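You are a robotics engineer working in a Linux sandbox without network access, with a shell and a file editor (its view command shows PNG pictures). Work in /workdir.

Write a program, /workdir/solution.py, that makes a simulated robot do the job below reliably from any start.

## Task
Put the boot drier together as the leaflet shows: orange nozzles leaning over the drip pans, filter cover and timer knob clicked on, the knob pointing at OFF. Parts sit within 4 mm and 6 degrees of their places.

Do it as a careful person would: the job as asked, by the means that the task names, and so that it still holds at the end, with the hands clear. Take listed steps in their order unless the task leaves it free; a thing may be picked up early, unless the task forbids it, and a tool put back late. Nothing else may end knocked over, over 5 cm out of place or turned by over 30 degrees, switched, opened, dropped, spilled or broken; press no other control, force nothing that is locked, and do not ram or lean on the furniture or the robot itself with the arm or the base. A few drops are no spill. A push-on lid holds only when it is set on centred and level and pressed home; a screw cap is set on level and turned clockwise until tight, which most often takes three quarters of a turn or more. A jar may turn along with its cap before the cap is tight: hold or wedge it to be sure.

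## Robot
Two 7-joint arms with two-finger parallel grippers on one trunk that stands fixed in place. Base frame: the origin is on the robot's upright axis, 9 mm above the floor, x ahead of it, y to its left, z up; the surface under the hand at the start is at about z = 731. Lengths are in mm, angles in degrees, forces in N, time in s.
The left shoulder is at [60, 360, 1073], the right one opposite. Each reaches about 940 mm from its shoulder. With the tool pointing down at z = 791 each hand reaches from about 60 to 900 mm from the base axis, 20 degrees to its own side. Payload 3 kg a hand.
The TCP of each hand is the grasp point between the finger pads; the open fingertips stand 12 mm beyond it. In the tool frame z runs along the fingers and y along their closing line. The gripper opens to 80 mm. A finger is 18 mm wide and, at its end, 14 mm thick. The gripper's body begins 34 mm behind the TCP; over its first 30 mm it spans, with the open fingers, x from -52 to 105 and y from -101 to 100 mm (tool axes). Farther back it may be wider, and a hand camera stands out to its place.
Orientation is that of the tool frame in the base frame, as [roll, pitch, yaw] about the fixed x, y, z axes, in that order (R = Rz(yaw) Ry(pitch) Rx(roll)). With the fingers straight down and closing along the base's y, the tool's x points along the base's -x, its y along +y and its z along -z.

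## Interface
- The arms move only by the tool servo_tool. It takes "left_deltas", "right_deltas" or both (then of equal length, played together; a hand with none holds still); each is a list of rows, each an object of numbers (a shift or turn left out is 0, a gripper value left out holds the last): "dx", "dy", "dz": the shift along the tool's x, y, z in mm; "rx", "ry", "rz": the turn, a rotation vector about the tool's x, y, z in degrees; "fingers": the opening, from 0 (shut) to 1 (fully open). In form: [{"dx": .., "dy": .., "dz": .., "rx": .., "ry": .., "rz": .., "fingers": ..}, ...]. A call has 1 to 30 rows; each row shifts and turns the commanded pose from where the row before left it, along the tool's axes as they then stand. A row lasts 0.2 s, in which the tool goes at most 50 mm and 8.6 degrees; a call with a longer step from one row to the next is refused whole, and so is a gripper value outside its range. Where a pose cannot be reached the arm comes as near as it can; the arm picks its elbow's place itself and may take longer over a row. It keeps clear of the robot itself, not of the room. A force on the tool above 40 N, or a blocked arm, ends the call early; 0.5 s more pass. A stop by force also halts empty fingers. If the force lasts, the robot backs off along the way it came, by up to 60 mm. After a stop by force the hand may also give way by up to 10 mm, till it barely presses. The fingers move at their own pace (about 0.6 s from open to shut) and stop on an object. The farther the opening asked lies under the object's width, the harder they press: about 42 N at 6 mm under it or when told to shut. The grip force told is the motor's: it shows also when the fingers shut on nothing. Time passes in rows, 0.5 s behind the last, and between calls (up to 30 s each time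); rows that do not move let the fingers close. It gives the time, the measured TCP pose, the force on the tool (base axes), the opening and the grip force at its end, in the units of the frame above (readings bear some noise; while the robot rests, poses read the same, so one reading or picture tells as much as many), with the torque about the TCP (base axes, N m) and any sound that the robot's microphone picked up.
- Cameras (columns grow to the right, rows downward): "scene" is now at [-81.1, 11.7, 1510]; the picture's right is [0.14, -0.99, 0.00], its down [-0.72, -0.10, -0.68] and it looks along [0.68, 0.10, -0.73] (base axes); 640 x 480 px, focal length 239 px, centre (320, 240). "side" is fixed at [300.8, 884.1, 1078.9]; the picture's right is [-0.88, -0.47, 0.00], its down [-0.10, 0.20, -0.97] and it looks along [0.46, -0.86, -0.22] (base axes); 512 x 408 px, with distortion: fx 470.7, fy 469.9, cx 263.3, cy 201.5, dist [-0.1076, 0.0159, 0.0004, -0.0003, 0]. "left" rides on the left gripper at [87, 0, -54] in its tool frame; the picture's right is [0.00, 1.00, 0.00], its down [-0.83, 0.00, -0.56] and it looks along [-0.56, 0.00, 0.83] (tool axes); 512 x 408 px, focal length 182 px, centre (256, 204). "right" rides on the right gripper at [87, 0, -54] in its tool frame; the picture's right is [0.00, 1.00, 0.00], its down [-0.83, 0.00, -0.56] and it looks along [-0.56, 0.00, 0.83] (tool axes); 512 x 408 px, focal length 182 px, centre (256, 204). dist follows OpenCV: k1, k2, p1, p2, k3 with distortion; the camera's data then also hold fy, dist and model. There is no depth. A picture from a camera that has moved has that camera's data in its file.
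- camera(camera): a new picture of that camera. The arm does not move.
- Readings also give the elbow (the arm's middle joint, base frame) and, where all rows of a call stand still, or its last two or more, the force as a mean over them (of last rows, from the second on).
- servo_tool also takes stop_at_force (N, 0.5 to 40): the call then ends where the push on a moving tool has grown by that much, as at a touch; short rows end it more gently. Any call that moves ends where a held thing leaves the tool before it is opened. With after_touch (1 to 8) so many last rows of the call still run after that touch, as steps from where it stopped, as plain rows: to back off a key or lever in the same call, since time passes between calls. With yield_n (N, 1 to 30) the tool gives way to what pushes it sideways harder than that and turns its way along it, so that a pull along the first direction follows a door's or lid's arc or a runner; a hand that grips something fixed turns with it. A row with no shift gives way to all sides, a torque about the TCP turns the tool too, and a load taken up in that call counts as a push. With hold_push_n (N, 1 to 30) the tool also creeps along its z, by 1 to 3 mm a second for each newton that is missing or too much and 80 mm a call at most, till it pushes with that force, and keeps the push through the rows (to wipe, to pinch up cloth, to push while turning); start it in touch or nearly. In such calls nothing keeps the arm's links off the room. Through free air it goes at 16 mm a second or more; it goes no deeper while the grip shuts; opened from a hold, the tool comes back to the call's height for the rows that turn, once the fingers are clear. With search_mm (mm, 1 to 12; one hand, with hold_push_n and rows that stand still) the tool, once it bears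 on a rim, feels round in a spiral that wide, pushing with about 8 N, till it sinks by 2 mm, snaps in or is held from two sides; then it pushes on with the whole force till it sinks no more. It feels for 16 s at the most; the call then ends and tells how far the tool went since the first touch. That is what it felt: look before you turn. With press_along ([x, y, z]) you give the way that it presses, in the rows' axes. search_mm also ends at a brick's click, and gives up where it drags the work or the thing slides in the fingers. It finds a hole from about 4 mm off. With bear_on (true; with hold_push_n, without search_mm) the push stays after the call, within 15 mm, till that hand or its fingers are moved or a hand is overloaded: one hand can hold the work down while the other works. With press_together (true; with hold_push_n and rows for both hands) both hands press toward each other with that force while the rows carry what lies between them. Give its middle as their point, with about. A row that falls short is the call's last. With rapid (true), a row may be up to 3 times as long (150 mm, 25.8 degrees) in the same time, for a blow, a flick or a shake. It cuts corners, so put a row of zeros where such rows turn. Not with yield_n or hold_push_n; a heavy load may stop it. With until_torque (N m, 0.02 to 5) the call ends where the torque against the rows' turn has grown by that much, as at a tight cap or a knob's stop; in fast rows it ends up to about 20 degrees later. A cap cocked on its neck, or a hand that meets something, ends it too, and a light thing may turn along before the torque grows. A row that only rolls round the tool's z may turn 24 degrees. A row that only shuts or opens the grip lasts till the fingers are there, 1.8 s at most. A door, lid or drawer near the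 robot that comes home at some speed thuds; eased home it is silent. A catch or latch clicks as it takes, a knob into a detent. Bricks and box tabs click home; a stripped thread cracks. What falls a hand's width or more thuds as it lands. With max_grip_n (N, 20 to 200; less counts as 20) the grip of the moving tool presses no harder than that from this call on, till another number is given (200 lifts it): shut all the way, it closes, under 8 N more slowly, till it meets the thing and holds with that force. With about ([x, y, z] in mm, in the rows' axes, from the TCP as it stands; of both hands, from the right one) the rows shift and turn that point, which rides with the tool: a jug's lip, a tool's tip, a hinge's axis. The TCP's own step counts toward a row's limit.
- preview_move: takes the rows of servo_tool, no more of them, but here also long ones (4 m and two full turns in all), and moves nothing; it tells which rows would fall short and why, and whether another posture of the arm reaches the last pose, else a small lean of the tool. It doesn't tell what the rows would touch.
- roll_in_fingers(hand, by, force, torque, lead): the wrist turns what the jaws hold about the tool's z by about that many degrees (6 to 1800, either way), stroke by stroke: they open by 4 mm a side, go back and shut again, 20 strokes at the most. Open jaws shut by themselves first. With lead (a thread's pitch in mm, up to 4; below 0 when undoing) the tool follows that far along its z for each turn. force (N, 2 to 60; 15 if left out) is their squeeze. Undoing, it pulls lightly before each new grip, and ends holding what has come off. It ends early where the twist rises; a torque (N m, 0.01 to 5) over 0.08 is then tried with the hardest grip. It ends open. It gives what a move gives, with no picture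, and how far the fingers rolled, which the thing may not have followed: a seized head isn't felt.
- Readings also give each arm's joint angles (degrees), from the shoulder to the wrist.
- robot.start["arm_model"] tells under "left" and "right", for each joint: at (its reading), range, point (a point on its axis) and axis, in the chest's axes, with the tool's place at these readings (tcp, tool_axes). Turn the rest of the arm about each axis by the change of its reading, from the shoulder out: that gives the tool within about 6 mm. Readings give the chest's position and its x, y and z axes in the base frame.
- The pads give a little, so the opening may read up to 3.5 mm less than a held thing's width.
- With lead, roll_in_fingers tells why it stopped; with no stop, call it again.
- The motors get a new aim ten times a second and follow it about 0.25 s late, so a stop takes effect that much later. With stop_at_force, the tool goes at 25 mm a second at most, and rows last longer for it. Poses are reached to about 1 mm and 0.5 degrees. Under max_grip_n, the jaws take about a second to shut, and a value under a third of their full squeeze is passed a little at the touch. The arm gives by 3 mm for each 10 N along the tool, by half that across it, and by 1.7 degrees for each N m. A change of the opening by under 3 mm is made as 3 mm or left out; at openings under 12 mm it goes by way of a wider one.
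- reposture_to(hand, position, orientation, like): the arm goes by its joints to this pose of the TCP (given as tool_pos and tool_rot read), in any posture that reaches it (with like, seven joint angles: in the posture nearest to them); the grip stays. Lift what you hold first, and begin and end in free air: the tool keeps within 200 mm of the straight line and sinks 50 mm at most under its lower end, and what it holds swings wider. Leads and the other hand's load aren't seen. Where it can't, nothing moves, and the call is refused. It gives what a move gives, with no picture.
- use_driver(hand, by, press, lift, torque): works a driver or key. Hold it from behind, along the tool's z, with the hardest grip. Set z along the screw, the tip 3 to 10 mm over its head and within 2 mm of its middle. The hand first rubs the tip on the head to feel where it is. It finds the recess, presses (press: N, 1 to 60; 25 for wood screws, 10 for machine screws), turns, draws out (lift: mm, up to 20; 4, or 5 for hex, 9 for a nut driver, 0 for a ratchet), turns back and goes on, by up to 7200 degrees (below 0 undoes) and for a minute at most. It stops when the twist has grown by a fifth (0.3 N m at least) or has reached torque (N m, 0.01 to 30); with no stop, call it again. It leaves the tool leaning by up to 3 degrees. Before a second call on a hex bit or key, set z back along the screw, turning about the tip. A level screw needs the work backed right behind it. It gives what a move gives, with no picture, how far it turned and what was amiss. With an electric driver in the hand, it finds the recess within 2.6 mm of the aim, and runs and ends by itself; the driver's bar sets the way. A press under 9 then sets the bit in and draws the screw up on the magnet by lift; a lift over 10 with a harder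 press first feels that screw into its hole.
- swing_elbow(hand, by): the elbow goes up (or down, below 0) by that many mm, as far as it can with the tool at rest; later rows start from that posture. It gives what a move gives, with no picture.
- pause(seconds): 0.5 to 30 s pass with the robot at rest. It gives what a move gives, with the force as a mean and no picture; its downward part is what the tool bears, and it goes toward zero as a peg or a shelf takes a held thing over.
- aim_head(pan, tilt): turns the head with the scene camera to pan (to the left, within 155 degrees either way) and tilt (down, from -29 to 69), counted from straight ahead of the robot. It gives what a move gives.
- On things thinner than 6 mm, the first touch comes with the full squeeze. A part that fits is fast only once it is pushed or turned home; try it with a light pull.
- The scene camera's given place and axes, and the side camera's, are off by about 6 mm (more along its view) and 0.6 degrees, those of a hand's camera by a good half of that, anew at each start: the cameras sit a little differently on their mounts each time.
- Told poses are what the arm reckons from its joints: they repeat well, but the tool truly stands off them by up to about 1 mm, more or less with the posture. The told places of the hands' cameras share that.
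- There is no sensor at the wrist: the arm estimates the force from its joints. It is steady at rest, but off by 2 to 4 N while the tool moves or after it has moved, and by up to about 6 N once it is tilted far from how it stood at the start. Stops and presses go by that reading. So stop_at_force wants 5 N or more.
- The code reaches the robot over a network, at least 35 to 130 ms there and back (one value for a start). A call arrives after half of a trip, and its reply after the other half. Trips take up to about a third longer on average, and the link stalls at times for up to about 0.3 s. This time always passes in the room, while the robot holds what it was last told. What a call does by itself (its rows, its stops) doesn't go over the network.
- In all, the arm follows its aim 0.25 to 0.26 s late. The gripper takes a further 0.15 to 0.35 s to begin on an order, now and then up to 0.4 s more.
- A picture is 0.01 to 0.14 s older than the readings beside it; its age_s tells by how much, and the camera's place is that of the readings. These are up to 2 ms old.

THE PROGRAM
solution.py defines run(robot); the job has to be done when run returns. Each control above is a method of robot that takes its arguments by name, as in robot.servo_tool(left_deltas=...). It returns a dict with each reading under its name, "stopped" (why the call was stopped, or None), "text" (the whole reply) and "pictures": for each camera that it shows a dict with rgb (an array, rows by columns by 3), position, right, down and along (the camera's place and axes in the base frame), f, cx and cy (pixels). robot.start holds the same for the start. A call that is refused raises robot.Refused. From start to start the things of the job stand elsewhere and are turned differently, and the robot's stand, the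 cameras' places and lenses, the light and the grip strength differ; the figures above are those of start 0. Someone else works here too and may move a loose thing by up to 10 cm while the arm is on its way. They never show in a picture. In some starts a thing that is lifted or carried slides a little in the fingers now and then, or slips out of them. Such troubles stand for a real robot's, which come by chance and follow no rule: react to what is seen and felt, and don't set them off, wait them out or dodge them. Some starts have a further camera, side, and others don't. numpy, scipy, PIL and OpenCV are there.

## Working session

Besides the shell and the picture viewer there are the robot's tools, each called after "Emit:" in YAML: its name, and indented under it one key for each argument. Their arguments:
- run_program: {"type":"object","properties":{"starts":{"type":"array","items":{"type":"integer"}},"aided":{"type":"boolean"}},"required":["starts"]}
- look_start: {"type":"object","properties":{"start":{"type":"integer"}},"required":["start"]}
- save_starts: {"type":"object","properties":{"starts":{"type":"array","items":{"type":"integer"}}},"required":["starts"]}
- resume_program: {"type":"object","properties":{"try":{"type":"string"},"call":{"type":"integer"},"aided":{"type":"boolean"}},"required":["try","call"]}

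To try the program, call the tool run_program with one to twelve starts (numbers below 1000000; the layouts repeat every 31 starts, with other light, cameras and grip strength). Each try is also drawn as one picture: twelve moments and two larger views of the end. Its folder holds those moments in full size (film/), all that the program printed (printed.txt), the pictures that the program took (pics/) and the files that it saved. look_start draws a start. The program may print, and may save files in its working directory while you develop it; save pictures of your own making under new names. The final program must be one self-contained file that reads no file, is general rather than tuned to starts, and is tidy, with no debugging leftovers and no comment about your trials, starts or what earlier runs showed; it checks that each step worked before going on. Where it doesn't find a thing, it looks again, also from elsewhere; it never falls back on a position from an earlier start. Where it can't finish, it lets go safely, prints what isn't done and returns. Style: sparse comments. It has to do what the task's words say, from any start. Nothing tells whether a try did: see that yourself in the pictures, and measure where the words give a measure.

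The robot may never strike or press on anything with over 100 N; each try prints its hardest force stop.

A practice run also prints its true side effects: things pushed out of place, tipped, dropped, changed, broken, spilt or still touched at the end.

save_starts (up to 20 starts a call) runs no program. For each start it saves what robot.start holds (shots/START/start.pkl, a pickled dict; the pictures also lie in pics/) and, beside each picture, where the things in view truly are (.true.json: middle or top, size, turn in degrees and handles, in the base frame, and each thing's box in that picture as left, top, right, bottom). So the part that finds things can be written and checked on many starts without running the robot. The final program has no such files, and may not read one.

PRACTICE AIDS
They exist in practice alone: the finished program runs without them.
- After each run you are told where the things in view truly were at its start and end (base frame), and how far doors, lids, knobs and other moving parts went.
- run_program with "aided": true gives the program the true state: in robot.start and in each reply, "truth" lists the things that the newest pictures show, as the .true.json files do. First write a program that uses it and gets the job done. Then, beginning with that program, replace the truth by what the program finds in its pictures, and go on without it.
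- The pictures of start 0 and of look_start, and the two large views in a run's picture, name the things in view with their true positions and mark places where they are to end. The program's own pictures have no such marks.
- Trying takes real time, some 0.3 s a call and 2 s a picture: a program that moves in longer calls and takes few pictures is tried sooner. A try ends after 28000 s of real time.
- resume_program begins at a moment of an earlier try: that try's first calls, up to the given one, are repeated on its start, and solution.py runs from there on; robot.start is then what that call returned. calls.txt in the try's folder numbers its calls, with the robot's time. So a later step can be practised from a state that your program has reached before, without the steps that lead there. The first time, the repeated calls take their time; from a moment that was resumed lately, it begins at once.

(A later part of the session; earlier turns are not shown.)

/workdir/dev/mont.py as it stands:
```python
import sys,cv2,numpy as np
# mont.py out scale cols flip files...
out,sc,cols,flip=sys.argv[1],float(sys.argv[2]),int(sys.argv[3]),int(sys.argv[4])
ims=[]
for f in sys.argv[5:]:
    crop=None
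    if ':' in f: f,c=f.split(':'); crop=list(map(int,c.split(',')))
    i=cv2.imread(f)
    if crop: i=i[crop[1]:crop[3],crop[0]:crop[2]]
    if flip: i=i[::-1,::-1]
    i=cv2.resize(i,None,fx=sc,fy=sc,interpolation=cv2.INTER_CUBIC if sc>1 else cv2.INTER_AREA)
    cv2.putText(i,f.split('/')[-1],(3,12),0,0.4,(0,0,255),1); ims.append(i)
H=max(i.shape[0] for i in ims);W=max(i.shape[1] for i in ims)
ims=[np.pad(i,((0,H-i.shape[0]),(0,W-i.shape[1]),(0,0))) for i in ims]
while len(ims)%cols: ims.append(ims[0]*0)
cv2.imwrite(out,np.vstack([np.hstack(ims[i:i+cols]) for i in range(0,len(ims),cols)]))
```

Emit:
run_program:
  starts: [10,12,14,16]
  aided: true

```text
start 10: the program ran to its end; ended at 259 s after 209 calls; force stops 0; side effects: none; picture: runs/006_start10/film.png
truly, at the start (base frame, mm): drier unit middle [654.0, 116.0, 785.0], turned -92.0 degrees; boot duct middle [813.0, 250.0, 797.0], turned -84.0 degrees; boot nozzle middle [556.0, 422.0, 795.0], turned -7.0 degrees; glove duct middle [788.0, 318.0, 777.0], turned 93.0 degrees; glove paddle middle [689.0, 371.0, 796.0], turned 131.0 degrees; drip pan middle [443.0, 338.0, 759.0], turned -173.0 degrees; boot duct middle [744.0, -134.0, 797.0], turned -80.0 degrees; boot nozzle middle [677.0, -71.0, 795.0], turned -82.0 degrees; glove duct middle [671.0, -299.0, 777.0], turned 176.0 degrees; glove paddle middle [508.0, -94.0, 796.0], turned -152.0 degrees; drip pan middle [364.0, 79.0, 759.0], turned -94.0 degrees; air filter middle [516.0, 262.0, 761.0], turned -80.0 degrees; cedar block middle [410.0, 174.0, 763.0], turned -130.0 degrees; filter cover middle [487.0, 89.0, 764.0], turned -157.0 degrees; timer knob middle [403.0, -6.0, 760.0], turned 56.0 degrees; leaflet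 middle [963.0, -177.0, 882.0], turned -92.0 degrees
truly, at the end (base frame, mm): drier unit middle [654.0, 116.0, 785.0], turned -92.0 degrees; boot duct middle [813.0, 250.0, 797.0], turned -84.0 degrees; boot nozzle middle [556.0, 422.0, 795.0], turned -7.0 degrees; glove duct middle [788.0, 318.0, 777.0], turned 93.0 degrees; glove paddle middle [689.0, 371.0, 796.0], turned 131.0 degrees; drip pan middle [443.0, 338.0, 759.0], turned -173.0 degrees; boot duct middle [744.0, -134.0, 797.0], turned -80.0 degrees; boot nozzle middle [677.0, -71.0, 795.0], turned -82.0 degrees; glove duct middle [671.0, -299.0, 777.0], turned 176.0 degrees; glove paddle middle [508.0, -94.0, 796.0], turned -152.0 degrees; drip pan middle [364.0, 79.0, 759.0], turned -94.0 degrees; air filter middle [516.0, 262.0, 761.0], turned -80.0 degrees; cedar block middle [497.0, 184.0, 763.0], turned -127.0 degrees; filter cover middle [487.0, 89.0, 764.0], turned -157.0 degrees; timer knob middle [403.0, -6.0, 760.0], turned 56.0 degrees
.3] [-0.24  0.21  0.1 ] [26.8, 41.5, 7.0, 87.0, -6.0, 52.1, 5.7] t 208.1 F [0.0, 1.4, -1.7] w 80.0 []
move right [620.  20. 875.] err [-0.1  0.4  0.3] [ 0.33 -0.39  0.17] [28.5, 48.2, 7.8, 72.5, -4.3, 79.1, 6.0] t 209.5 F [0.9, 1.2, -1.5] w 80.0 []
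move right [660.  20. 875.] err [ 0.2 -0.1 -0.1] [-0.4  0.2 -0.1] [18.5, 43.0, 17.5, 86.4, -15.1, 53.3, -49.2] t 211.9 F [0.5, 0.7, -0.8] w 80.0 []
move right [620.  20. 875.] err [0.5 0.1 0.2] [ 0.5  -0.19 -0.33] [29.2, 43.1, 11.4, 83.2, -24.7, 69.0, -39.2] t 213.4 F [1.3, 1.9, -0.7] w 80.0 []
move right [640.  20. 950.] err [-0.3  0.1  0. ] [-0.3  0.1 -0.2] [30.9, 32.3, 2.8, 90.5, -2.0, 57.5, 34.6] t 216.4 F [0.1, 1.0, -1.5] w 80.0 []
move right [ 450. -560. 1080.] err [ 3.9  0.  -0.7] [-0.1 -0.   0.2] [1.7, -20.9, -26.6, 137.2, -10.5, 62.0, -18.6] t 221.0 F [0.4, 1.6, -1.5] w 80.0 []
move left [ 560.  120. 1100.] err [ 0.3 -0.6 -0.2] [ 0.1  0.2 -0.2] [96.0, 0.6, -70.4, 113.9, 0.6, 66.1, 25.1] t 223.9 F [-0.8, 1.6, -1.4] w 80.0 []
move right [ 560. -330. 1100.] err [-1.2 -1.7  0.7] [0.34 0.2  0.24] [24.4, -17.7, -23.6, 136.5, 9.9, 45.9, -50.2] t 226.7 F [-1.1, 3.1, -0.6] w 80.0 []
move right [ 560.   -71.2 1221.2] err [ 0.3  0.1 -0.3] [-0.3   0.06  0.08] [50.1, -8.4, -29.9, 115.4, 48.9, 62.0, -90.5] t 229.6 F [-0.7, 0.8, -3.5] w 80.0 []
move left [ 560.  120. 1100.] err [ 0.6  0.5 -0.4] [-0.   0.1  0.3] [95.7, 0.3, -70.3, 114.1, 0.4, 65.9, 25.5] t 230.5 F [-0.9, 2.0, -0.3] w 80.0 []
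move left [ 560.  120. 1100.] err [ 0.5 -0.3  0.6] [0.  0.  0.2] [93.1, 0.2, -67.5, 114.0, 0.3, 66.0, 70.7] t 234.2 F [-0.8, -0.4, 0.4] w 80.0 []
move left [ 560.  120. 1100.] err [-1.   0.1 -0.3] [ 0.   0.1 -0.2] [90.4, -0.3, -64.6, 114.4, -0.3, 65.8, 115.6] t 237.8 F [-1.1, 0.6, 0.5] w 80.0 []
move left [ 560.  120. 1100.] err [0.5 0.2 0.3] [-0.  -0.  -0.1] [90.2, 0.2, -64.6, 114.1, 0.2, 65.9, 115.4] t 241.0 F [-0.2, 1.6, -0.4] w 29.7 []
move left [ 560.  120. 1100.] err [0.  0.4 0.4] [-0.   0.  -0.2] [84.8, -0.1, -59.2, 114.2, -0.1, 65.9, 25.5] t 245.9 F [0.7, 0.1, -1.1] w 29.7 []
move left [ 560.  120. 1100.] err [ 0.4 -0.8 -0.5] [ 0.07  0.07 -0.2 ] [82.3, 0.2, -56.6, 114.1, 0.2, 65.8, -19.6] t 249.5 F [-0.7, 0.8, -0.4] w 29.7 []
move left [ 560.  120. 1100.] err [-0.4 -0.8  0.6] [-0.1 -0.   0.1] [79.9, -0.1, -54.1, 114.2, -0.1, 65.8, -64.1] t 253.1 F [0.1, 1.3, -1.2] w 29.7 []
move left [ 560.  120. 1100.] err [ 0.6  0.6 -0.7] [ 0.  -0.2  0.3] [79.7, -0.1, -54.1, 114.4, -0.2, 65.5, -64.0] t 256.7 F [-0.6, 0.0, -0.3] w 80.0 []

start 12: the program ran to its end; ended at 111 s after 83 calls; force stops 0; side effects: none; picture: runs/006_start12/film.png
truly, at the start (base frame, mm): drier unit middle [816.0, 1.0, 776.0], turned -179.0 degrees; boot duct middle [717.0, 384.0, 788.0], turned 47.0 degrees; boot nozzle middle [681.0, 187.0, 785.0], turned 165.0 degrees; glove duct middle [547.0, 299.0, 768.0], turned -174.0 degrees; glove paddle middle [803.0, 278.0, 786.0], turned -32.0 degrees; drip pan middle [346.0, 99.0, 749.0], turned -148.0 degrees; boot duct middle [573.0, -344.0, 788.0], turned 76.0 degrees; boot nozzle middle [647.0, -251.0, 785.0], turned 131.0 degrees; glove duct middle [633.0, -115.0, 768.0], turned -69.0 degrees; glove paddle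 middle [533.0, -281.0, 786.0], turned -8.0 degrees; drip pan middle [524.0, -129.0, 749.0], turned 3.0 degrees; air filter middle [506.0, 112.0, 751.0], turned -73.0 degrees; cedar block middle [522.0, 10.0, 753.0], turned 1.0 degrees; filter cover middle [599.0, -39.0, 754.0], turned 42.0 degrees; timer knob middle [447.0, -138.0, 750.0], turned 89.0 degrees; leaflet middle [886.0, -387.0, 873.0], turned -106.0 degrees
truly, at the end (base frame, mm): drier unit middle [816.0, 1.0, 776.0], turned -179.0 degrees; boot duct middle [717.0, 384.0, 788.0], turned 47.0 degrees; boot nozzle middle [681.0, 187.0, 785.0], turned 165.0 degrees; glove duct middle [547.0, 299.0, 768.0], turned -174.0 degrees; glove paddle middle [803.0, 278.0, 786.0], turned -32.0 degrees; drip pan middle [346.0, 99.0, 749.0], turned -148.0 degrees; boot duct middle [573.0, -344.0, 788.0], turned 76.0 degrees; boot nozzle middle [647.0, -251.0, 785.0], turned 131.0 degrees; glove duct middle [633.0, -115.0, 768.0], turned -69.0 degrees; glove paddle middle [533.0, -281.0, 786.0], turned -8.0 degrees; drip pan middle [524.0, -129.0, 749.0], turned 3.0 degrees; air filter middle [506.0, 112.0, 751.0], turned -73.0 degrees; cedar block middle [522.0, 10.0, 753.0], turned 1.0 degrees; filter cover middle [599.0, -39.0, 754.0], turned 42.0 degrees; timer knob middle [447.0, -138.0, 750.0], turned 89.0 degrees
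 41.3, -3.4] t 71.8 F [0.0, 0.0, -0.1] w 80.0 []
move left [ 450.  560. 1080.] err [-1.3 -1.3  0. ] [ 0.2 -0.1  0.3] [28.7, -31.7, -50.1, 137.1, -26.2, 66.7, -5.5] t 75.5 F [-0.2, 1.2, -0.5] w 80.0 []
move left [346.  99. 900.] err [-1.7 -0.7  0.8] [-0.21 -0.08 -0.02] [67.8, -9.8, -26.8, 158.5, -8.6, 30.3, 6.4] t 78.7 F [-1.0, 2.1, 0.8] w 80.0 []
PART drip pan
move left [361.8 111.2 815. ] err [0.2 0.6 0.3] [ 0.12  0.34 -0.12] [66.7, 9.3, -24.0, 156.7, 14.9, 15.5, -113.9] t 82.7 F [-0.4, -0.8, -0.1] w 80.0 []
move left [346.  99. 815.] err [ 0.6  1.4 -0.4] [-0.22 -0.3   0.3 ] [116.0, 21.8, -64.1, 156.6, -32.3, 16.4, -57.1] t 84.1 F [0.1, 0.8, -0.5] w 80.0 []
move left [405.4 144.8 850. ] err [-0.2 -1.7  0.3] [ 0.23  0.18 -0.29] [62.0, 6.4, -31.6, 149.2, 30.5, 35.3, -138.9] t 86.0 F [-0.9, -0.8, -0.5] w 80.0 []
move left [341.6 118.5 815. ] err [ 0.1  0.4 -0.7] [ 0.04 -0.2   0.08] [83.9, 8.8, -37.8, 160.1, 22.3, 13.8, -52.5] t 88.4 F [0.4, -0.1, 1.6] w 80.0 []
move left [346.  99. 815.] err [-0.2  0.8  0.8] [-0.1  -0.02  0.28] [95.9, 22.1, -45.9, 141.6, 3.7, 47.9, -31.6] t 89.8 F [-1.0, 1.3, 0.8] w 80.0 []
move left [329.6 172.2 850. ] err [ 0.5 -0.4 -0.2] [-0.2  -0.04 -0.52] [95.3, -14.7, -77.8, 173.4, -28.7, 2.5, -32.4] t 91.8 F [-0.3, 0.6, 1.1] w 80.0 []
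move left [326.5 103.3 815. ] err [ 0.7 -0.5 -0.3] [ 0.27 -0.16  0.08] [164.9, -11.9, -129.2, 158.8, -35.5, 16.6, 57.1] t 94.3 F [0.0, 0.4, 0.2] w 80.0 []
move left [346.  99. 815.] err [-1.3  0.7 -0.2] [-0.06  0.53 -0.12] [152.1, -34.7, -119.0, 139.7, -23.8, 53.3, 42.6] t 95.7 F [-0.2, -0.5, 0.3] w 80.0 []
move left [272.7 115.1 850. ] err [ 0.1 -0.9 -0.6] [ 0.07 -0.12  0.31] [86.7, -8.2, -49.0, 168.3, -75.6, 13.0, 98.8] t 97.9 F [0.3, 0.1, -1.1] w 80.0 []
move left [333.9  83.1 815. ] err [ 0.6 -0.3  0.4] [-0.06 -0.08 -0.02] [79.8, 9.9, -30.2, 156.9, 19.1, 15.3, 84.2] t 100.3 F [-1.6, 0.9, 1.5] w 80.0 []
move left [346.  99. 815.] err [ 0.1 -0.4 -0.3] [-0.16 -0.21  0.02] [54.9, 10.5, -17.1, 151.3, 62.9, 35.4, 33.0] t 101.7 F [-0.8, -0.9, 1.0] w 80.0 []
move left [300.5  39.4 850. ] err [ 0.  -0.1  0.2] [0.2  0.09 0.04] [142.7, 30.0, -76.8, 151.3, 30.3, 33.0, 91.2] t 104.5 F [0.2, 0.4, -0.8] w 80.0 []
move left [346.  99. 940.] err [0.7 1.2 0.2] [-0.29  0.27 -0.22] [162.1, 30.5, -115.9, 154.7, 39.3, 47.0, -29.1] t 107.5 F [-0.2, -0.9, -0.7] w 80.0 []
move left [ 450.  560. 1080.] err [-2.2 -0.9  2.1] [ 0.1 -0.2  0. ] [104.0, 28.5, -135.7, 137.4, 21.6, 65.2, -44.7] t 110.8 F [-0.2, -0.9, -0.2] w 80.0 []

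start 14: the program ran to its end; ended at 151 s after 110 calls; force stops 0; side effects: none; picture: runs/006_start14/film.png
truly, at the start (base frame, mm): drier unit middle [813.0, -54.0, 766.0], turned 8.0 degrees; boot duct middle [470.0, 9.0, 778.0], turned -86.0 degrees; boot nozzle middle [788.0, 191.0, 775.0], turned 43.0 degrees; glove duct middle [700.0, 230.0, 758.0], turned -18.0 degrees; glove paddle middle [511.0, 186.0, 776.0], turned -148.0 degrees; drip pan middle [681.0, 116.0, 739.0], turned -80.0 degrees; boot duct middle [710.0, -257.0, 778.0], turned -3.0 degrees; boot nozzle middle [633.0, -411.0, 775.0], turned -76.0 degrees; glove duct middle [780.0, -295.0, 758.0], turned -31.0 degrees; glove paddle middle [758.0, -344.0, 776.0], turned 2.0 degrees; drip pan middle [392.0, -242.0, 739.0], turned -64.0 degrees; air filter middle [608.0, -17.0, 741.0], turned 151.0 degrees; cedar block middle [593.0, -226.0, 743.0], turned 60.0 degrees; filter cover middle [523.0, -186.0, 744.0], turned 52.0 degrees; timer knob middle [570.0, -511.0, 740.0], turned -121.0 degrees
truly, at the end (base frame, mm): drier unit middle [813.0, -54.0, 766.0], turned 8.0 degrees; boot duct middle [470.0, 9.0, 778.0], turned -86.0 degrees; boot nozzle middle [788.0, 191.0, 775.0], turned 43.0 degrees; glove duct middle [700.0, 230.0, 758.0], turned -18.0 degrees; glove paddle middle [511.0, 186.0, 776.0], turned -148.0 degrees; drip pan middle [681.0, 116.0, 739.0], turned -80.0 degrees; boot duct middle [710.0, -257.0, 778.0], turned -3.0 degrees; boot nozzle middle [633.0, -411.0, 775.0], turned -76.0 degrees; glove duct middle [780.0, -295.0, 758.0], turned -31.0 degrees; glove paddle middle [758.0, -344.0, 776.0], turned 2.0 degrees; drip pan middle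 [392.0, -242.0, 739.0], turned -64.0 degrees; air filter middle [608.0, -17.0, 741.0], turned 151.0 degrees; cedar block middle [593.0, -226.0, 743.0], turned 60.0 degrees; filter cover middle [523.0, -186.0, 744.0], turned 52.0 degrees; timer knob middle [570.0, -511.0, 740.0], turned -121.0 degrees
.2, -3.9] w 79.9 []
move left [ 450.  560. 1080.] err [ 0.2 -0.5  2.3] [ 0.1  0.3 -0. ] [21.9, -27.5, -44.5, 136.7, -21.1, 65.5, -9.9] t 111.3 F [2.9, -1.5, -1.9] w 79.9 []
move right [ 392. -242.  890.] err [-1.6 -1.3  1. ] [ 0.16  0.16 -0.07] [4.8, -13.1, 16.4, 164.8, 8.2, 28.2, -5.8] t 114.7 F [0.7, 0.2, 2.2] w 79.9 []
PART drip pan
move right [ 388.7 -222.3  805. ] err [-0.3 -0.  -0.6] [-0.39 -0.07  0.03] [2.6, 7.7, 16.6, 162.6, -14.7, 10.3, 113.9] t 118.1 F [1.3, -0.4, 2.2] w 79.9 []
move right [ 392. -242.  805.] err [0.  0.1 0.8] [ 0.18  0.12 -0.02] [-61.3, 23.3, 68.7, 161.9, 31.0, 12.9, 56.2] t 119.5 F [0.4, -1.6, 1.2] w 79.9 []
move right [ 379.5 -168.   840. ] err [ 0.4 -0.8 -0.8] [-0.2  -0.03 -0.27] [114.7, 13.9, -75.6, 156.9, 0.6, 27.1, 118.7] t 124.3 F [-2.8, -0.7, 1.2] w 79.9 []
move right [ 372.7 -236.7  805. ] err [-0.1  0.9  0.5] [ 0.29 -0.08  0.23] [58.8, 6.6, -30.9, 165.7, 23.5, 9.1, 20.0] t 126.8 F [-0.9, -0.1, -0.5] w 79.9 []
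move right [ 392. -242.  805.] err [-0.2  0.  -1.4] [-0.11 -0.07 -0.12] [46.3, 15.7, -29.6, 146.4, 29.5, 48.8, 6.3] t 129.0 F [2.9, -0.3, 0.7] w 79.9 []
move right [ 319.7 -222.   840. ] err [ 0.9 -0.9  0.6] [-0.25  0.17  0.36] [30.0, -7.5, -13.4, 172.3, -76.4, 10.0, 106.7] t 131.8 F [-0.7, -1.0, 1.4] w 79.9 []
move right [ 379.  -257.2  805. ] err [-0.2  0.2  0. ] [ 0.12  0.29 -0.07] [17.0, 5.2, 1.0, 166.5, 1.1, 8.6, -32.6] t 135.3 F [0.9, 0.0, 1.3] w 79.9 []
move right [ 392. -242.  805.] err [-0.3  0.6  0.6] [-0.19 -0.07 -0.17] [27.1, 13.4, -3.1, 146.6, -15.4, 46.6, -12.2] t 136.9 F [-1.3, -1.6, -1.2] w 79.9 []
move right [ 343.4 -299.1  840. ] err [ 0.  -0.8 -0.6] [0.   0.   0.03] [2.2, -7.4, 23.1, 172.1, 84.6, 9.0, -107.5] t 139.3 F [-0.8, 0.5, 1.7] w 79.9 []
move right [ 400.3 -260.2  805. ] err [-0.  -0.   0.1] [ 0.22 -0.01  0.43] [5.3, 7.2, 9.4, 163.3, -5.5, 9.6, -94.9] t 141.8 F [-1.5, -0.8, 0.7] w 79.9 []
move right [ 392. -242.  805.] err [0.2 1.1 0.6] [-0.13 -0.44 -0.58] [40.3, 8.7, -15.1, 156.7, -61.9, 29.9, -30.2] t 143.2 F [0.2, -1.3, 1.7] w 79.9 []
move right [ 423.2 -310.2  840. ] err [ 0.5 -0.7 -0.6] [0.32 0.25 0.26] [14.5, 2.1, -8.7, 157.0, 31.0, 29.7, -137.2] t 145.2 F [1.6, -1.3, 1.8] w 79.9 []
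move right [ 392. -242.  930.] err [-1.1 -0.1 -0.2] [ 0.13 -0.06 -0.17] [0.4, -21.1, 21.7, 163.5, 12.9, 36.9, -9.0] t 148.5 F [-1.0, -1.7, 2.7] w 79.9 []
move right [ 450. -560. 1080.] err [0.8 0.8 1.4] [-0.2  0.1  0.1] [-22.6, -19.3, -4.0, 137.6, -1.7, 61.7, -25.7] t 151.0 F [-1.7, 0.1, 1.8] w 79.9 []

start 16: the program ran to its end; ended at 111 s after 83 calls; force stops 0; side effects: none; picture: runs/006_start16/film.png
truly, at the start (base frame, mm): drier unit middle [752.0, 51.0, 772.0], turned -87.0 degrees; boot duct middle [407.0, 237.0, 784.0], turned -4.0 degrees; boot nozzle middle [906.0, 213.0, 782.0], turned -128.0 degrees; glove duct middle [487.0, 224.0, 764.0], turned -5.0 degrees; glove paddle middle [560.0, 426.0, 783.0], turned 31.0 degrees; drip pan middle [616.0, 270.0, 746.0], turned 31.0 degrees; boot duct middle [608.0, -143.0, 784.0], turned 18.0 degrees; boot nozzle middle [691.0, -312.0, 782.0], turned 31.0 degrees; glove duct middle [476.0, 10.0, 764.0], turned 133.0 degrees; glove paddle middle [780.0, -186.0, 783.0], turned 140.0 degrees; drip pan middle [428.0, -70.0, 746.0], turned 26.0 degrees; air filter middle [587.0, 119.0, 748.0], turned -7.0 degrees; cedar block middle [472.0, 84.0, 750.0], turned -51.0 degrees; filter cover middle [610.0, 40.0, 751.0], turned 54.0 degrees; timer knob middle [487.0, -216.0, 747.0], turned -99.0 degrees; leaflet middle [985.0, -148.0, 869.0], turned -84.0 degrees
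truly, at the end (base frame, mm): drier unit middle [752.0, 51.0, 772.0], turned -87.0 degrees; boot duct middle [407.0, 237.0, 784.0], turned -4.0 degrees; boot nozzle middle [906.0, 213.0, 782.0], turned -128.0 degrees; glove duct middle [487.0, 224.0, 764.0], turned -5.0 degrees; glove paddle middle [560.0, 426.0, 783.0], turned 31.0 degrees; drip pan middle [616.0, 270.0, 746.0], turned 31.0 degrees; boot duct middle [608.0, -143.0, 784.0], turned 18.0 degrees; boot nozzle middle [691.0, -312.0, 782.0], turned 31.0 degrees; glove duct middle [476.0, 10.0, 764.0], turned 133.0 degrees; glove paddle middle [780.0, -186.0, 783.0], turned 140.0 degrees; drip pan middle [428.0, -70.0, 746.0], turned 26.0 degrees; air filter middle [587.0, 119.0, 748.0], turned -7.0 degrees; cedar block middle [472.0, 84.0, 750.0], turned -51.0 degrees; filter cover middle [610.0, 40.0, 751.0], turned 54.0 degrees; timer knob middle [487.0, -216.0, 747.0], turned -99.0 degrees
6 F [0.3, -0.3, -1.0] w 80.2 []
move right [ 450. -560. 1080.] err [ 0.1 -0.9 -1.3] [ 0.5 -0.  -0.1] [-9.7, -19.8, -16.5, 137.7, -5.8, 61.7, -22.4] t 76.4 F [0.6, 0.3, -0.7] w 80.2 []
move right [ 691. -312.  897.] err [-0.5 -0.1 -1.5] [-0.21  0.08 -0.15] [6.2, 26.9, -2.0, 108.5, 1.0, 44.8, -0.4] t 79.0 F [-0.7, -0.1, 0.0] w 80.2 []
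PART boot nozzle
move right [ 693.  -292.1  847. ] err [-0.2 -0.   0. ] [-0.22 -0.18  0.15] [23.3, 33.9, -18.2, 107.5, 15.1, 40.8, 92.0] t 82.4 F [0.4, -0.9, 0.2] w 80.2 []
move right [ 691. -312.  847.] err [0.3 0.3 0.4] [0.23 0.33 0.04] [1.3, 32.9, -2.3, 107.7, 43.0, 45.9, 62.7] t 84.0 F [-0.6, 0.4, 1.8] w 80.2 []
move right [ 698.4 -237.4  847. ] err [-0.2 -2.3  0.5] [ 0.08 -0.2  -0.3 ] [36.9, 39.8, -26.4, 100.0, 3.4, 48.7, 108.9] t 86.1 F [-0.9, 0.3, -1.1] w 80.2 []
move right [ 673.8 -301.8  847. ] err [0.8 1.  0.1] [-0.05 -0.09  0.55] [11.9, 29.9, -6.5, 112.4, 5.2, 37.9, 32.3] t 88.7 F [0.3, 1.2, 0.1] w 80.2 []
move right [ 691. -312.  847.] err [0.  1.1 0.6] [-0.05  0.26 -0.06] [1.1, 45.0, -0.9, 82.8, 14.9, 77.4, 24.5] t 90.3 F [1.6, 1.1, -0.3] w 80.2 []
move right [ 626.5 -273.8  847. ] err [-0.7 -1.3 -1. ] [ 0.09 -0.41 -0.27] [27.7, 23.3, -18.2, 130.5, -10.7, 15.9, 52.5] t 92.3 F [-1.7, -0.3, -2.3] w 80.2 []
move right [ 674.5 -323.3  847. ] err [0.1 0.6 0.3] [-0.17  0.25  0.15] [-4.0, 29.9, 7.7, 112.4, -6.4, 38.4, -26.7] t 94.9 F [-1.4, 0.1, -1.2] w 80.2 []
move right [ 691. -312.  847.] err [ 0.9  0.4 -0.3] [ 0.04 -0.22 -0.  ] [5.9, 45.8, 2.7, 81.3, -14.1, 78.7, -20.1] t 96.6 F [1.1, 0.9, -1.6] w 80.2 []
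move right [ 629.1 -354.3  847. ] err [-0.7 -0.5  0.2] [-0.17  0.25 -0.15] [-18.3, 22.6, 17.8, 131.5, 7.5, 15.2, -43.7] t 98.7 F [-1.4, 0.4, 0.4] w 80.2 []
move right [ 694.2 -331.7  847. ] err [0.1 0.7 0.2] [0.1  0.02 0.35] [-16.7, 34.2, 20.5, 107.6, -17.2, 41.2, -86.1] t 101.2 F [-0.6, -0.1, -0.9] w 80.2 []
move right [ 691. -312.  847.] err [ 0.3 -0.3 -0.2] [ 0.21 -0.05 -0.  ] [4.5, 33.8, 5.7, 106.0, -42.9, 49.0, -58.7] t 102.9 F [-1.2, -0.4, -2.0] w 80.2 []
move right [ 703.2 -386.   847. ] err [-0.1  0.7  0.4] [-0.46 -0.27 -0.3 ] [-29.8, 38.6, 27.3, 102.9, -3.7, 45.9, -103.6] t 104.9 F [0.1, 0.2, 1.1] w 80.2 []
move right [ 691. -312.  937.] err [ 0.4 -0.9 -0.6] [ 0.18  0.21 -0.05] [-1.8, 23.3, 6.6, 107.4, -3.1, 49.6, 1.9] t 108.1 F [-0.5, -0.1, -0.7] w 80.2 []
move right [ 450. -560. 1080.] err [-1.  -1.7  0.3] [ 0.2 -0.4  0.1] [-18.6, -19.6, -8.3, 138.0, -2.8, 61.2, -25.3] t 110.8 F [0.6, 0.1, -0.9] w 80.2 []
```

```bash
cd /workdir; ls runs; ls runs/*_start10/pics/*.png | tail -26 | xargs -n1 basename | tr '\n' ' '
```

```text
002_start1
004_start1
006_start10
006_start12
006_start14
006_start16
192_right.png 199_right.png 202_right.png 203_side.png 204_left.png 208_right.png 209_side.png 210_left.png 213_right.png 214_side.png 215_left.png 218_right.png 219_side.png 220_left.png 224_right.png 225_side.png 226_left.png 229_right.png 230_side.png 231_left.png 234_right.png 235_side.png 236_left.png 239_right.png 240_side.png 241_left.png 
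```

```bash
cd /workdir; P=runs/006_start10/pics; python3 dev/mont.py pics/m1.png 1.25 3 1 $P/202_right.png $P/213_right.png $P/218_right.png $P/229_right.png $P/239_right.png $P/220_left.png
```

```text
(no output)
```

View /workdir/pics/m1.png

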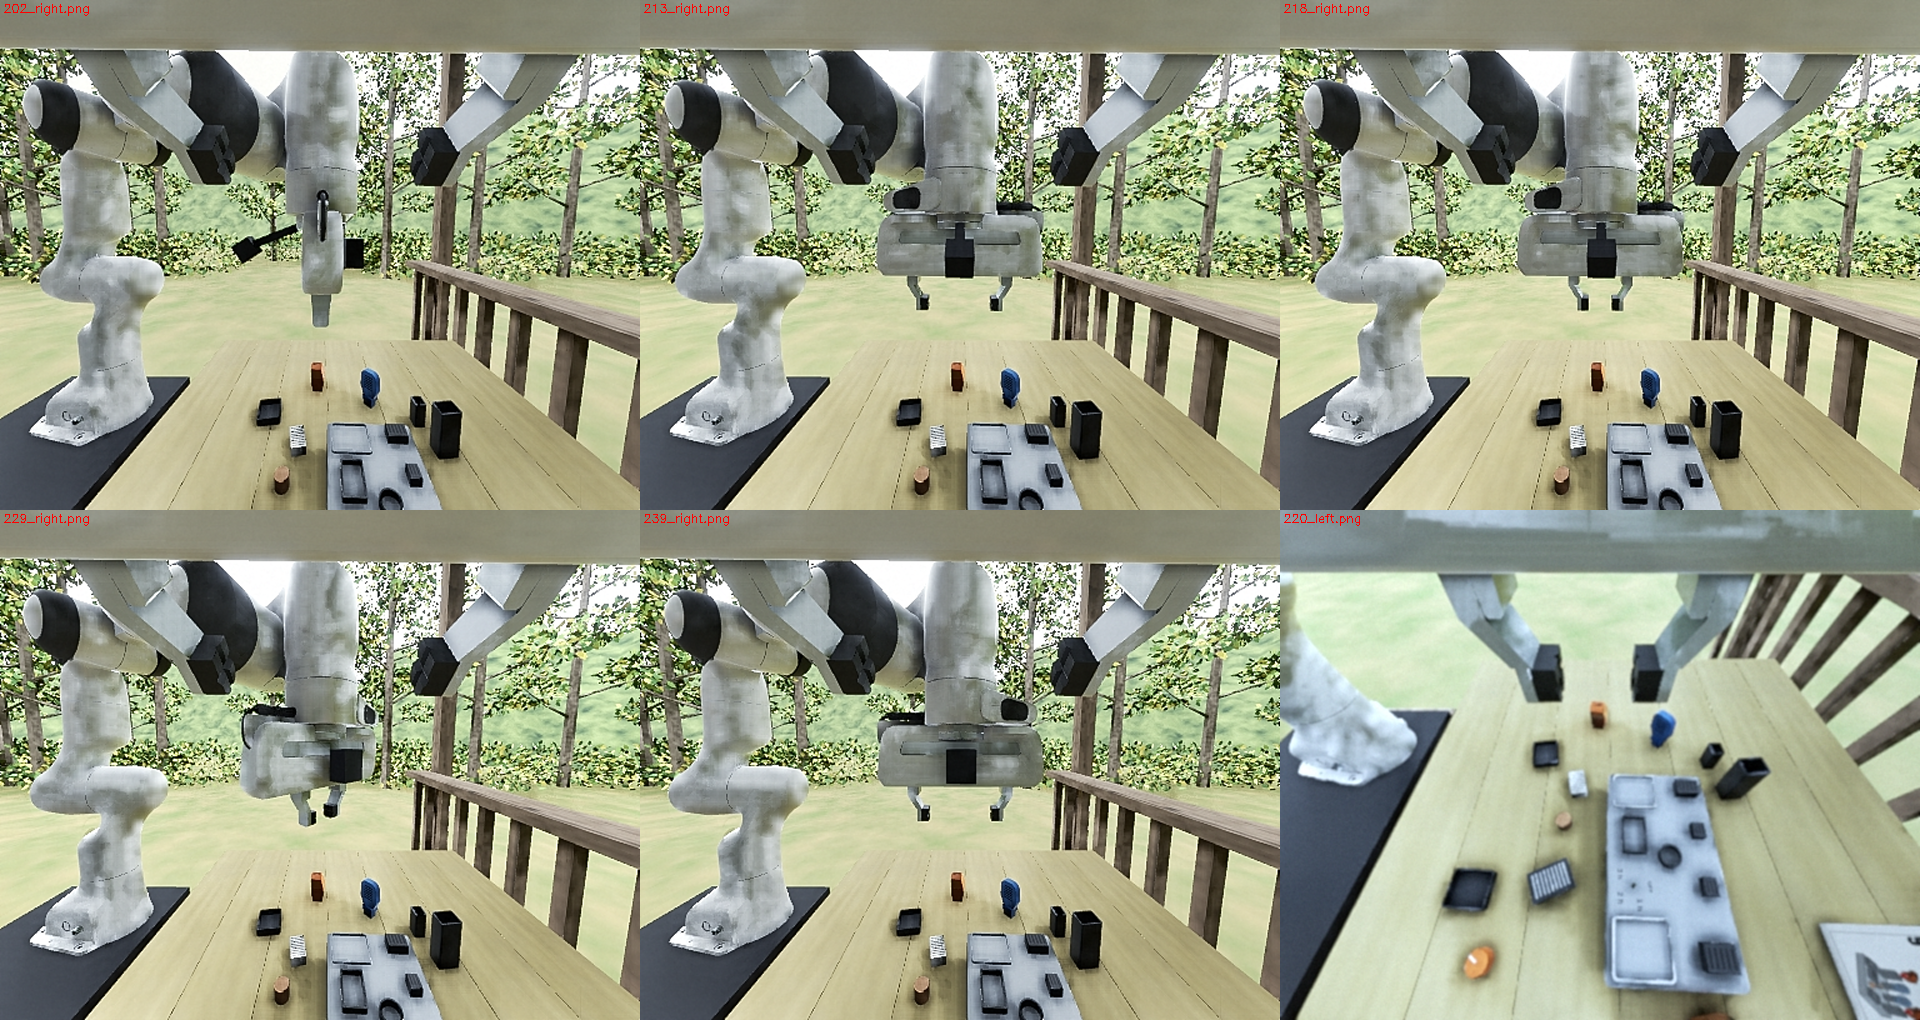

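```bash
cd /workdir; cat > dev/util.py <<'E'
import numpy as np,cv2,pickle
from scipy.spatial.transform import Rotation as Rot
def proj(p,X):
    d=X-p['position']; z=d@p['along']
    return np.stack([p['cx']+p['f']*(d@p['right'])/z,p['cy']+p['f']*(d@p['down'])/z],-1)
def rectify(p,O,A,B,ra,rb,k=4,grid=10,off=-0.5):
    a=np.arange(ra[0],ra[1],1/k); b=np.arange(rb[0],rb[1],1/k if rb[1]>rb[0] else -1/k)
    X=O+a[None,:,None]*A+b[:,None,None]*B
    uv=(proj(p,X)+off).astype(np.float32)
    im=cv2.remap(np.ascontiguousarray(p['rgb'][:,:,::-1]),uv[...,0],uv[...,1],cv2.INTER_CUBIC)
    o=im.copy()
    for g in range(-400,400,grid):
        if min(ra)<=g<max(ra):
            i=int(round((g-ra[0])*k)); cv2.line(o,(i,0),(i,9999),(0,0,255) if g%50==0 else (255,255,0))
        if min(rb)<=g<=max(rb):
            i=int(round(abs(g-rb[0])*k)); cv2.line(o,(0,i),(9999,i),(0,0,255) if g%50==0 else (255,255,0))
    im=cv2.addWeighted(im,0.7,o,0.3,0)
    for g in range(-400,400,grid*2):
        if min(ra)<=g<max(ra): cv2.putText(im,str(g),(int((g-ra[0])*k)-8,10),0,0.35,(0,0,255))
        if min(rb)<=g<=max(rb): cv2.putText(im,str(g),(0,int(abs(g-rb[0])*k)+4),0,0.35,(0,0,255))
    return im
def tool(st,h): return np.array(st[h+'_tool_pos']),Rot.from_euler('xyz',st[h+'_tool_rot'],degrees=True).as_matrix()
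E
python3 - <<'E'
import sys; sys.path.insert(0,'dev')
from util import *
L=[l for l in pickle.load(open('runs/006_start10/log.pkl','rb')) if l[1].get('part')=='hand']
ims=[]
for i,ax,offs in((0,0,0),(0,0,-95),(2,1,0),(7,1,0)):
    h,r,st=L[i]; p,R=tool(st,'left')
    ims.append(rectify(r['pictures']['right'],p+R[:,1]*offs,R[:,ax],R[:,2],(-120,120),(-190,20),3.5))
cv2.imwrite('pics/m1.png',np.vstack([np.hstack(ims[:2]),np.hstack(ims[2:])]))
E
```

```text
(no output)
```

View /workdir/pics/m1.png

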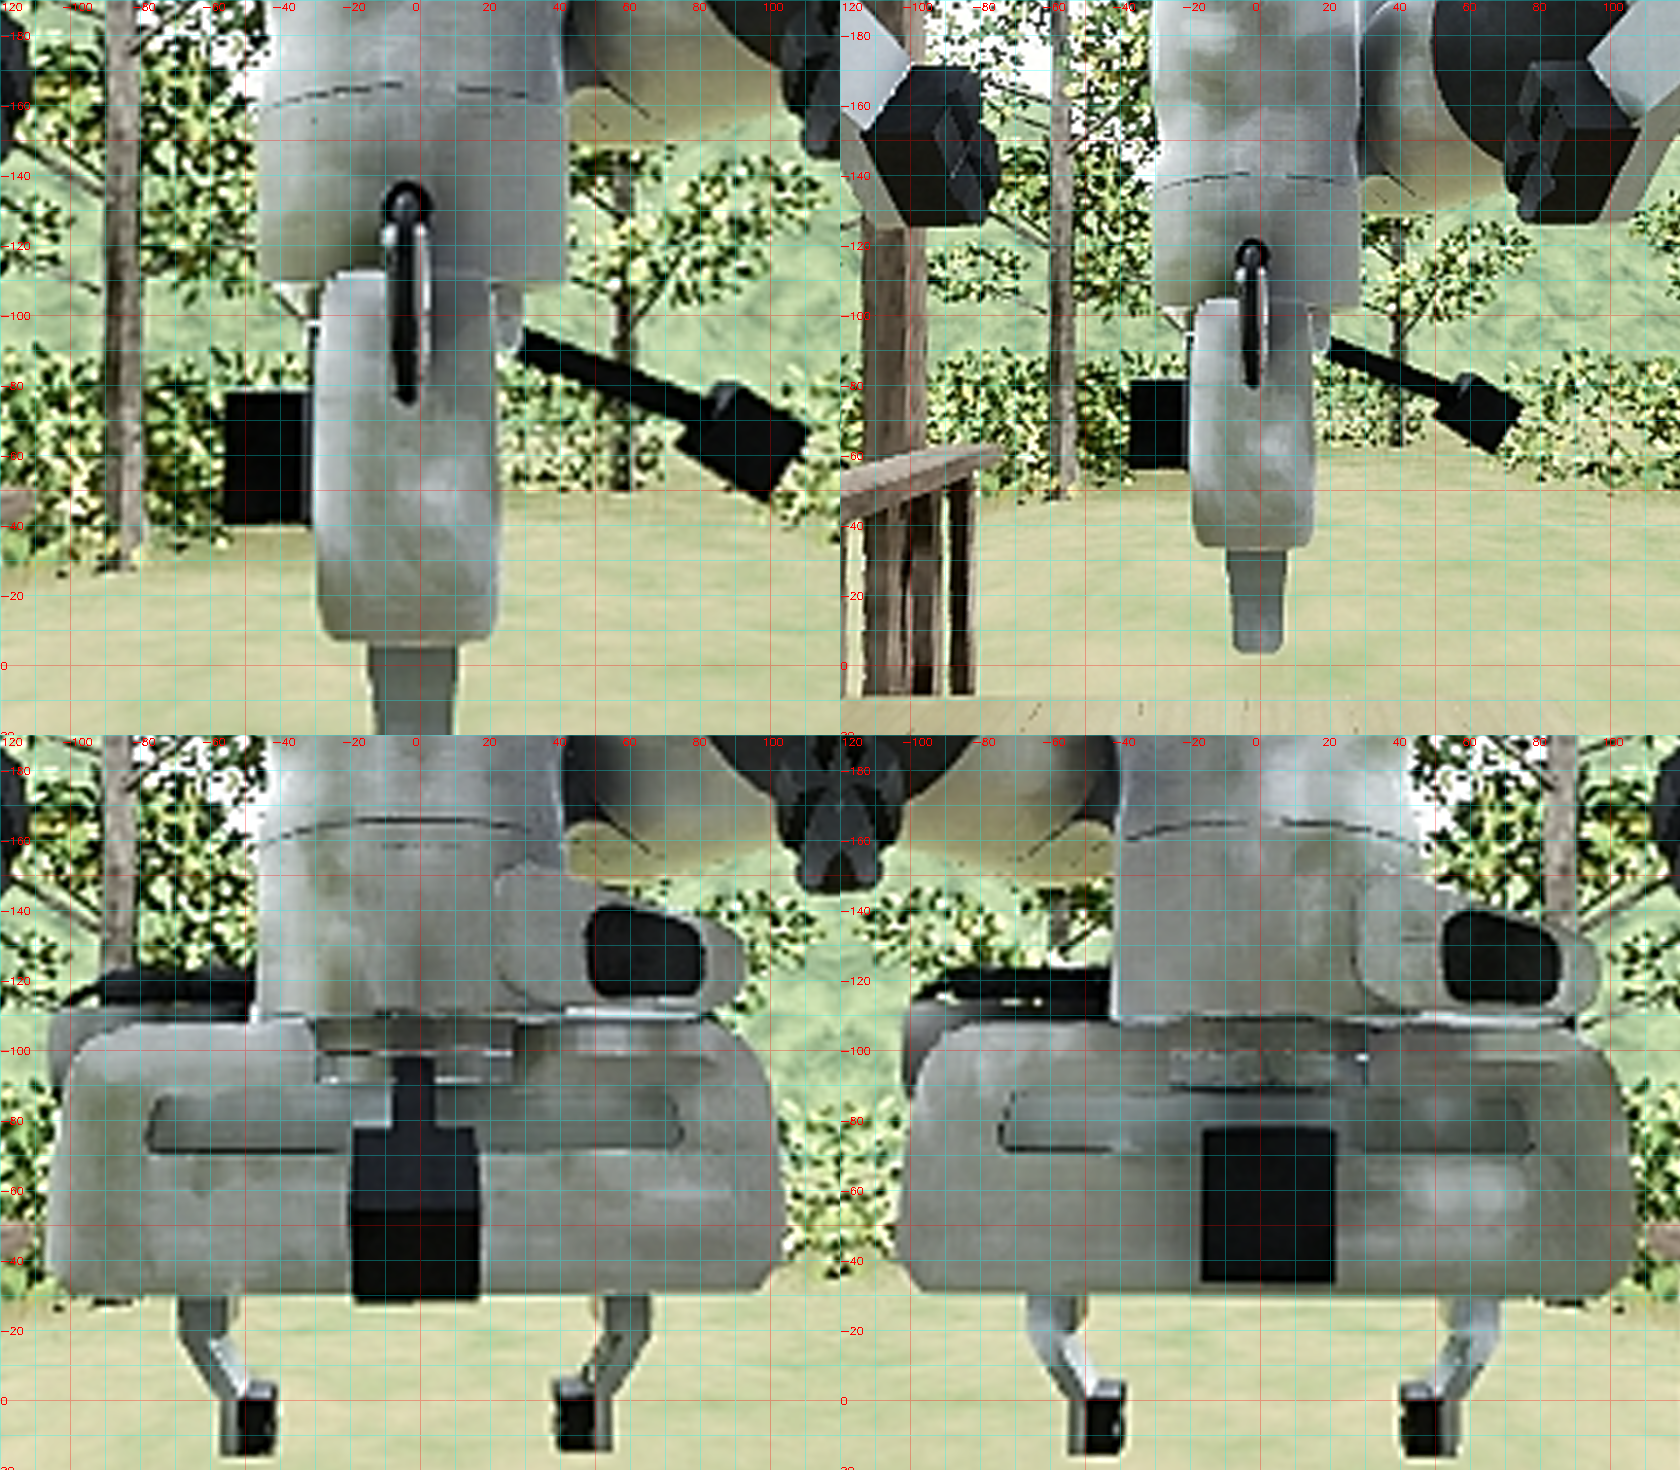

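```bash
cd /workdir
cat >> dev/util.py <<'E'
import glob
def orbit(s,name):
    return [(h,r['pictures'][h],st,r['truth']) for h,r,st in pickle.load(open(f'runs/006_start{s}/log.pkl','rb')) if r.get('part')==name]
def near(truth,name,xy):
    c=[t for t in truth if t['name']==name]
    return min(c,key=lambda t:np.linalg.norm(np.array(t['centre'][:2])-xy[:2])) if c else None
def tile(ims,cols):
    H=max(i.shape[0] for i in ims);W=max(i.shape[1] for i in ims)
    ims=[np.pad(i,((0,H-i.shape[0]),(0,W-i.shape[1]),(0,0))) for i in ims]
    while len(ims)%cols: ims.append(ims[0]*0)
    return np.vstack([np.hstack(ims[i:i+cols]) for i in range(0,len(ims),cols)])
def facing(p,c,half,px=300):
    d=c-p['position']; D=np.linalg.norm(d); d/=D
    a=np.cross(d,[0,0,1.]); a/=np.linalg.norm(a); b=np.cross(d,a)
    g=np.linspace(-half,half,px); X=c+g[None,:,None]*a+g[:,None,None]*b
    uv=(proj(p,X)-0.5).astype(np.float32)
    return cv2.remap(np.ascontiguousarray(p['rgb'][:,:,::-1]),uv[...,0],uv[...,1],cv2.INTER_CUBIC),dict(position=p['position'],along=d,right=a,down=b,f=(px-1)/2/half*D,cx=px/2-.5,cy=px/2-.5)
E
python3 - <<'E'
import sys; sys.path.insert(0,'dev')
from util import *
ims=[]
for s,name in((16,'boot nozzle'),(16,'glove paddle')):
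    O=orbit(s,name); t=near(O[1][3],name,tool(O[1][2],O[1][0])[0])
    for h,p,st,tr in O: ims.append(facing(p,np.array(t['centre']),65,300)[0])
cv2.imwrite('pics/m1.png',tile(ims,6))
ims=[]
for s,name in((10,'timer knob'),(10,'glove duct'),(12,'air filter'),(14,'drip pan'),(14,'filter cover'),(14,'boot duct')):
    O=orbit(s,name); t=near(O[1][3],name,tool(O[1][2],O[1][0])[0])
    for h,p,st,tr in O[:6]: ims.append(facing(p,np.array(t['centre']),max(t['size'])*0.75,260)[0])
cv2.imwrite('pics/m2.png',tile(ims,6))
E
```

```text
(no output)
```

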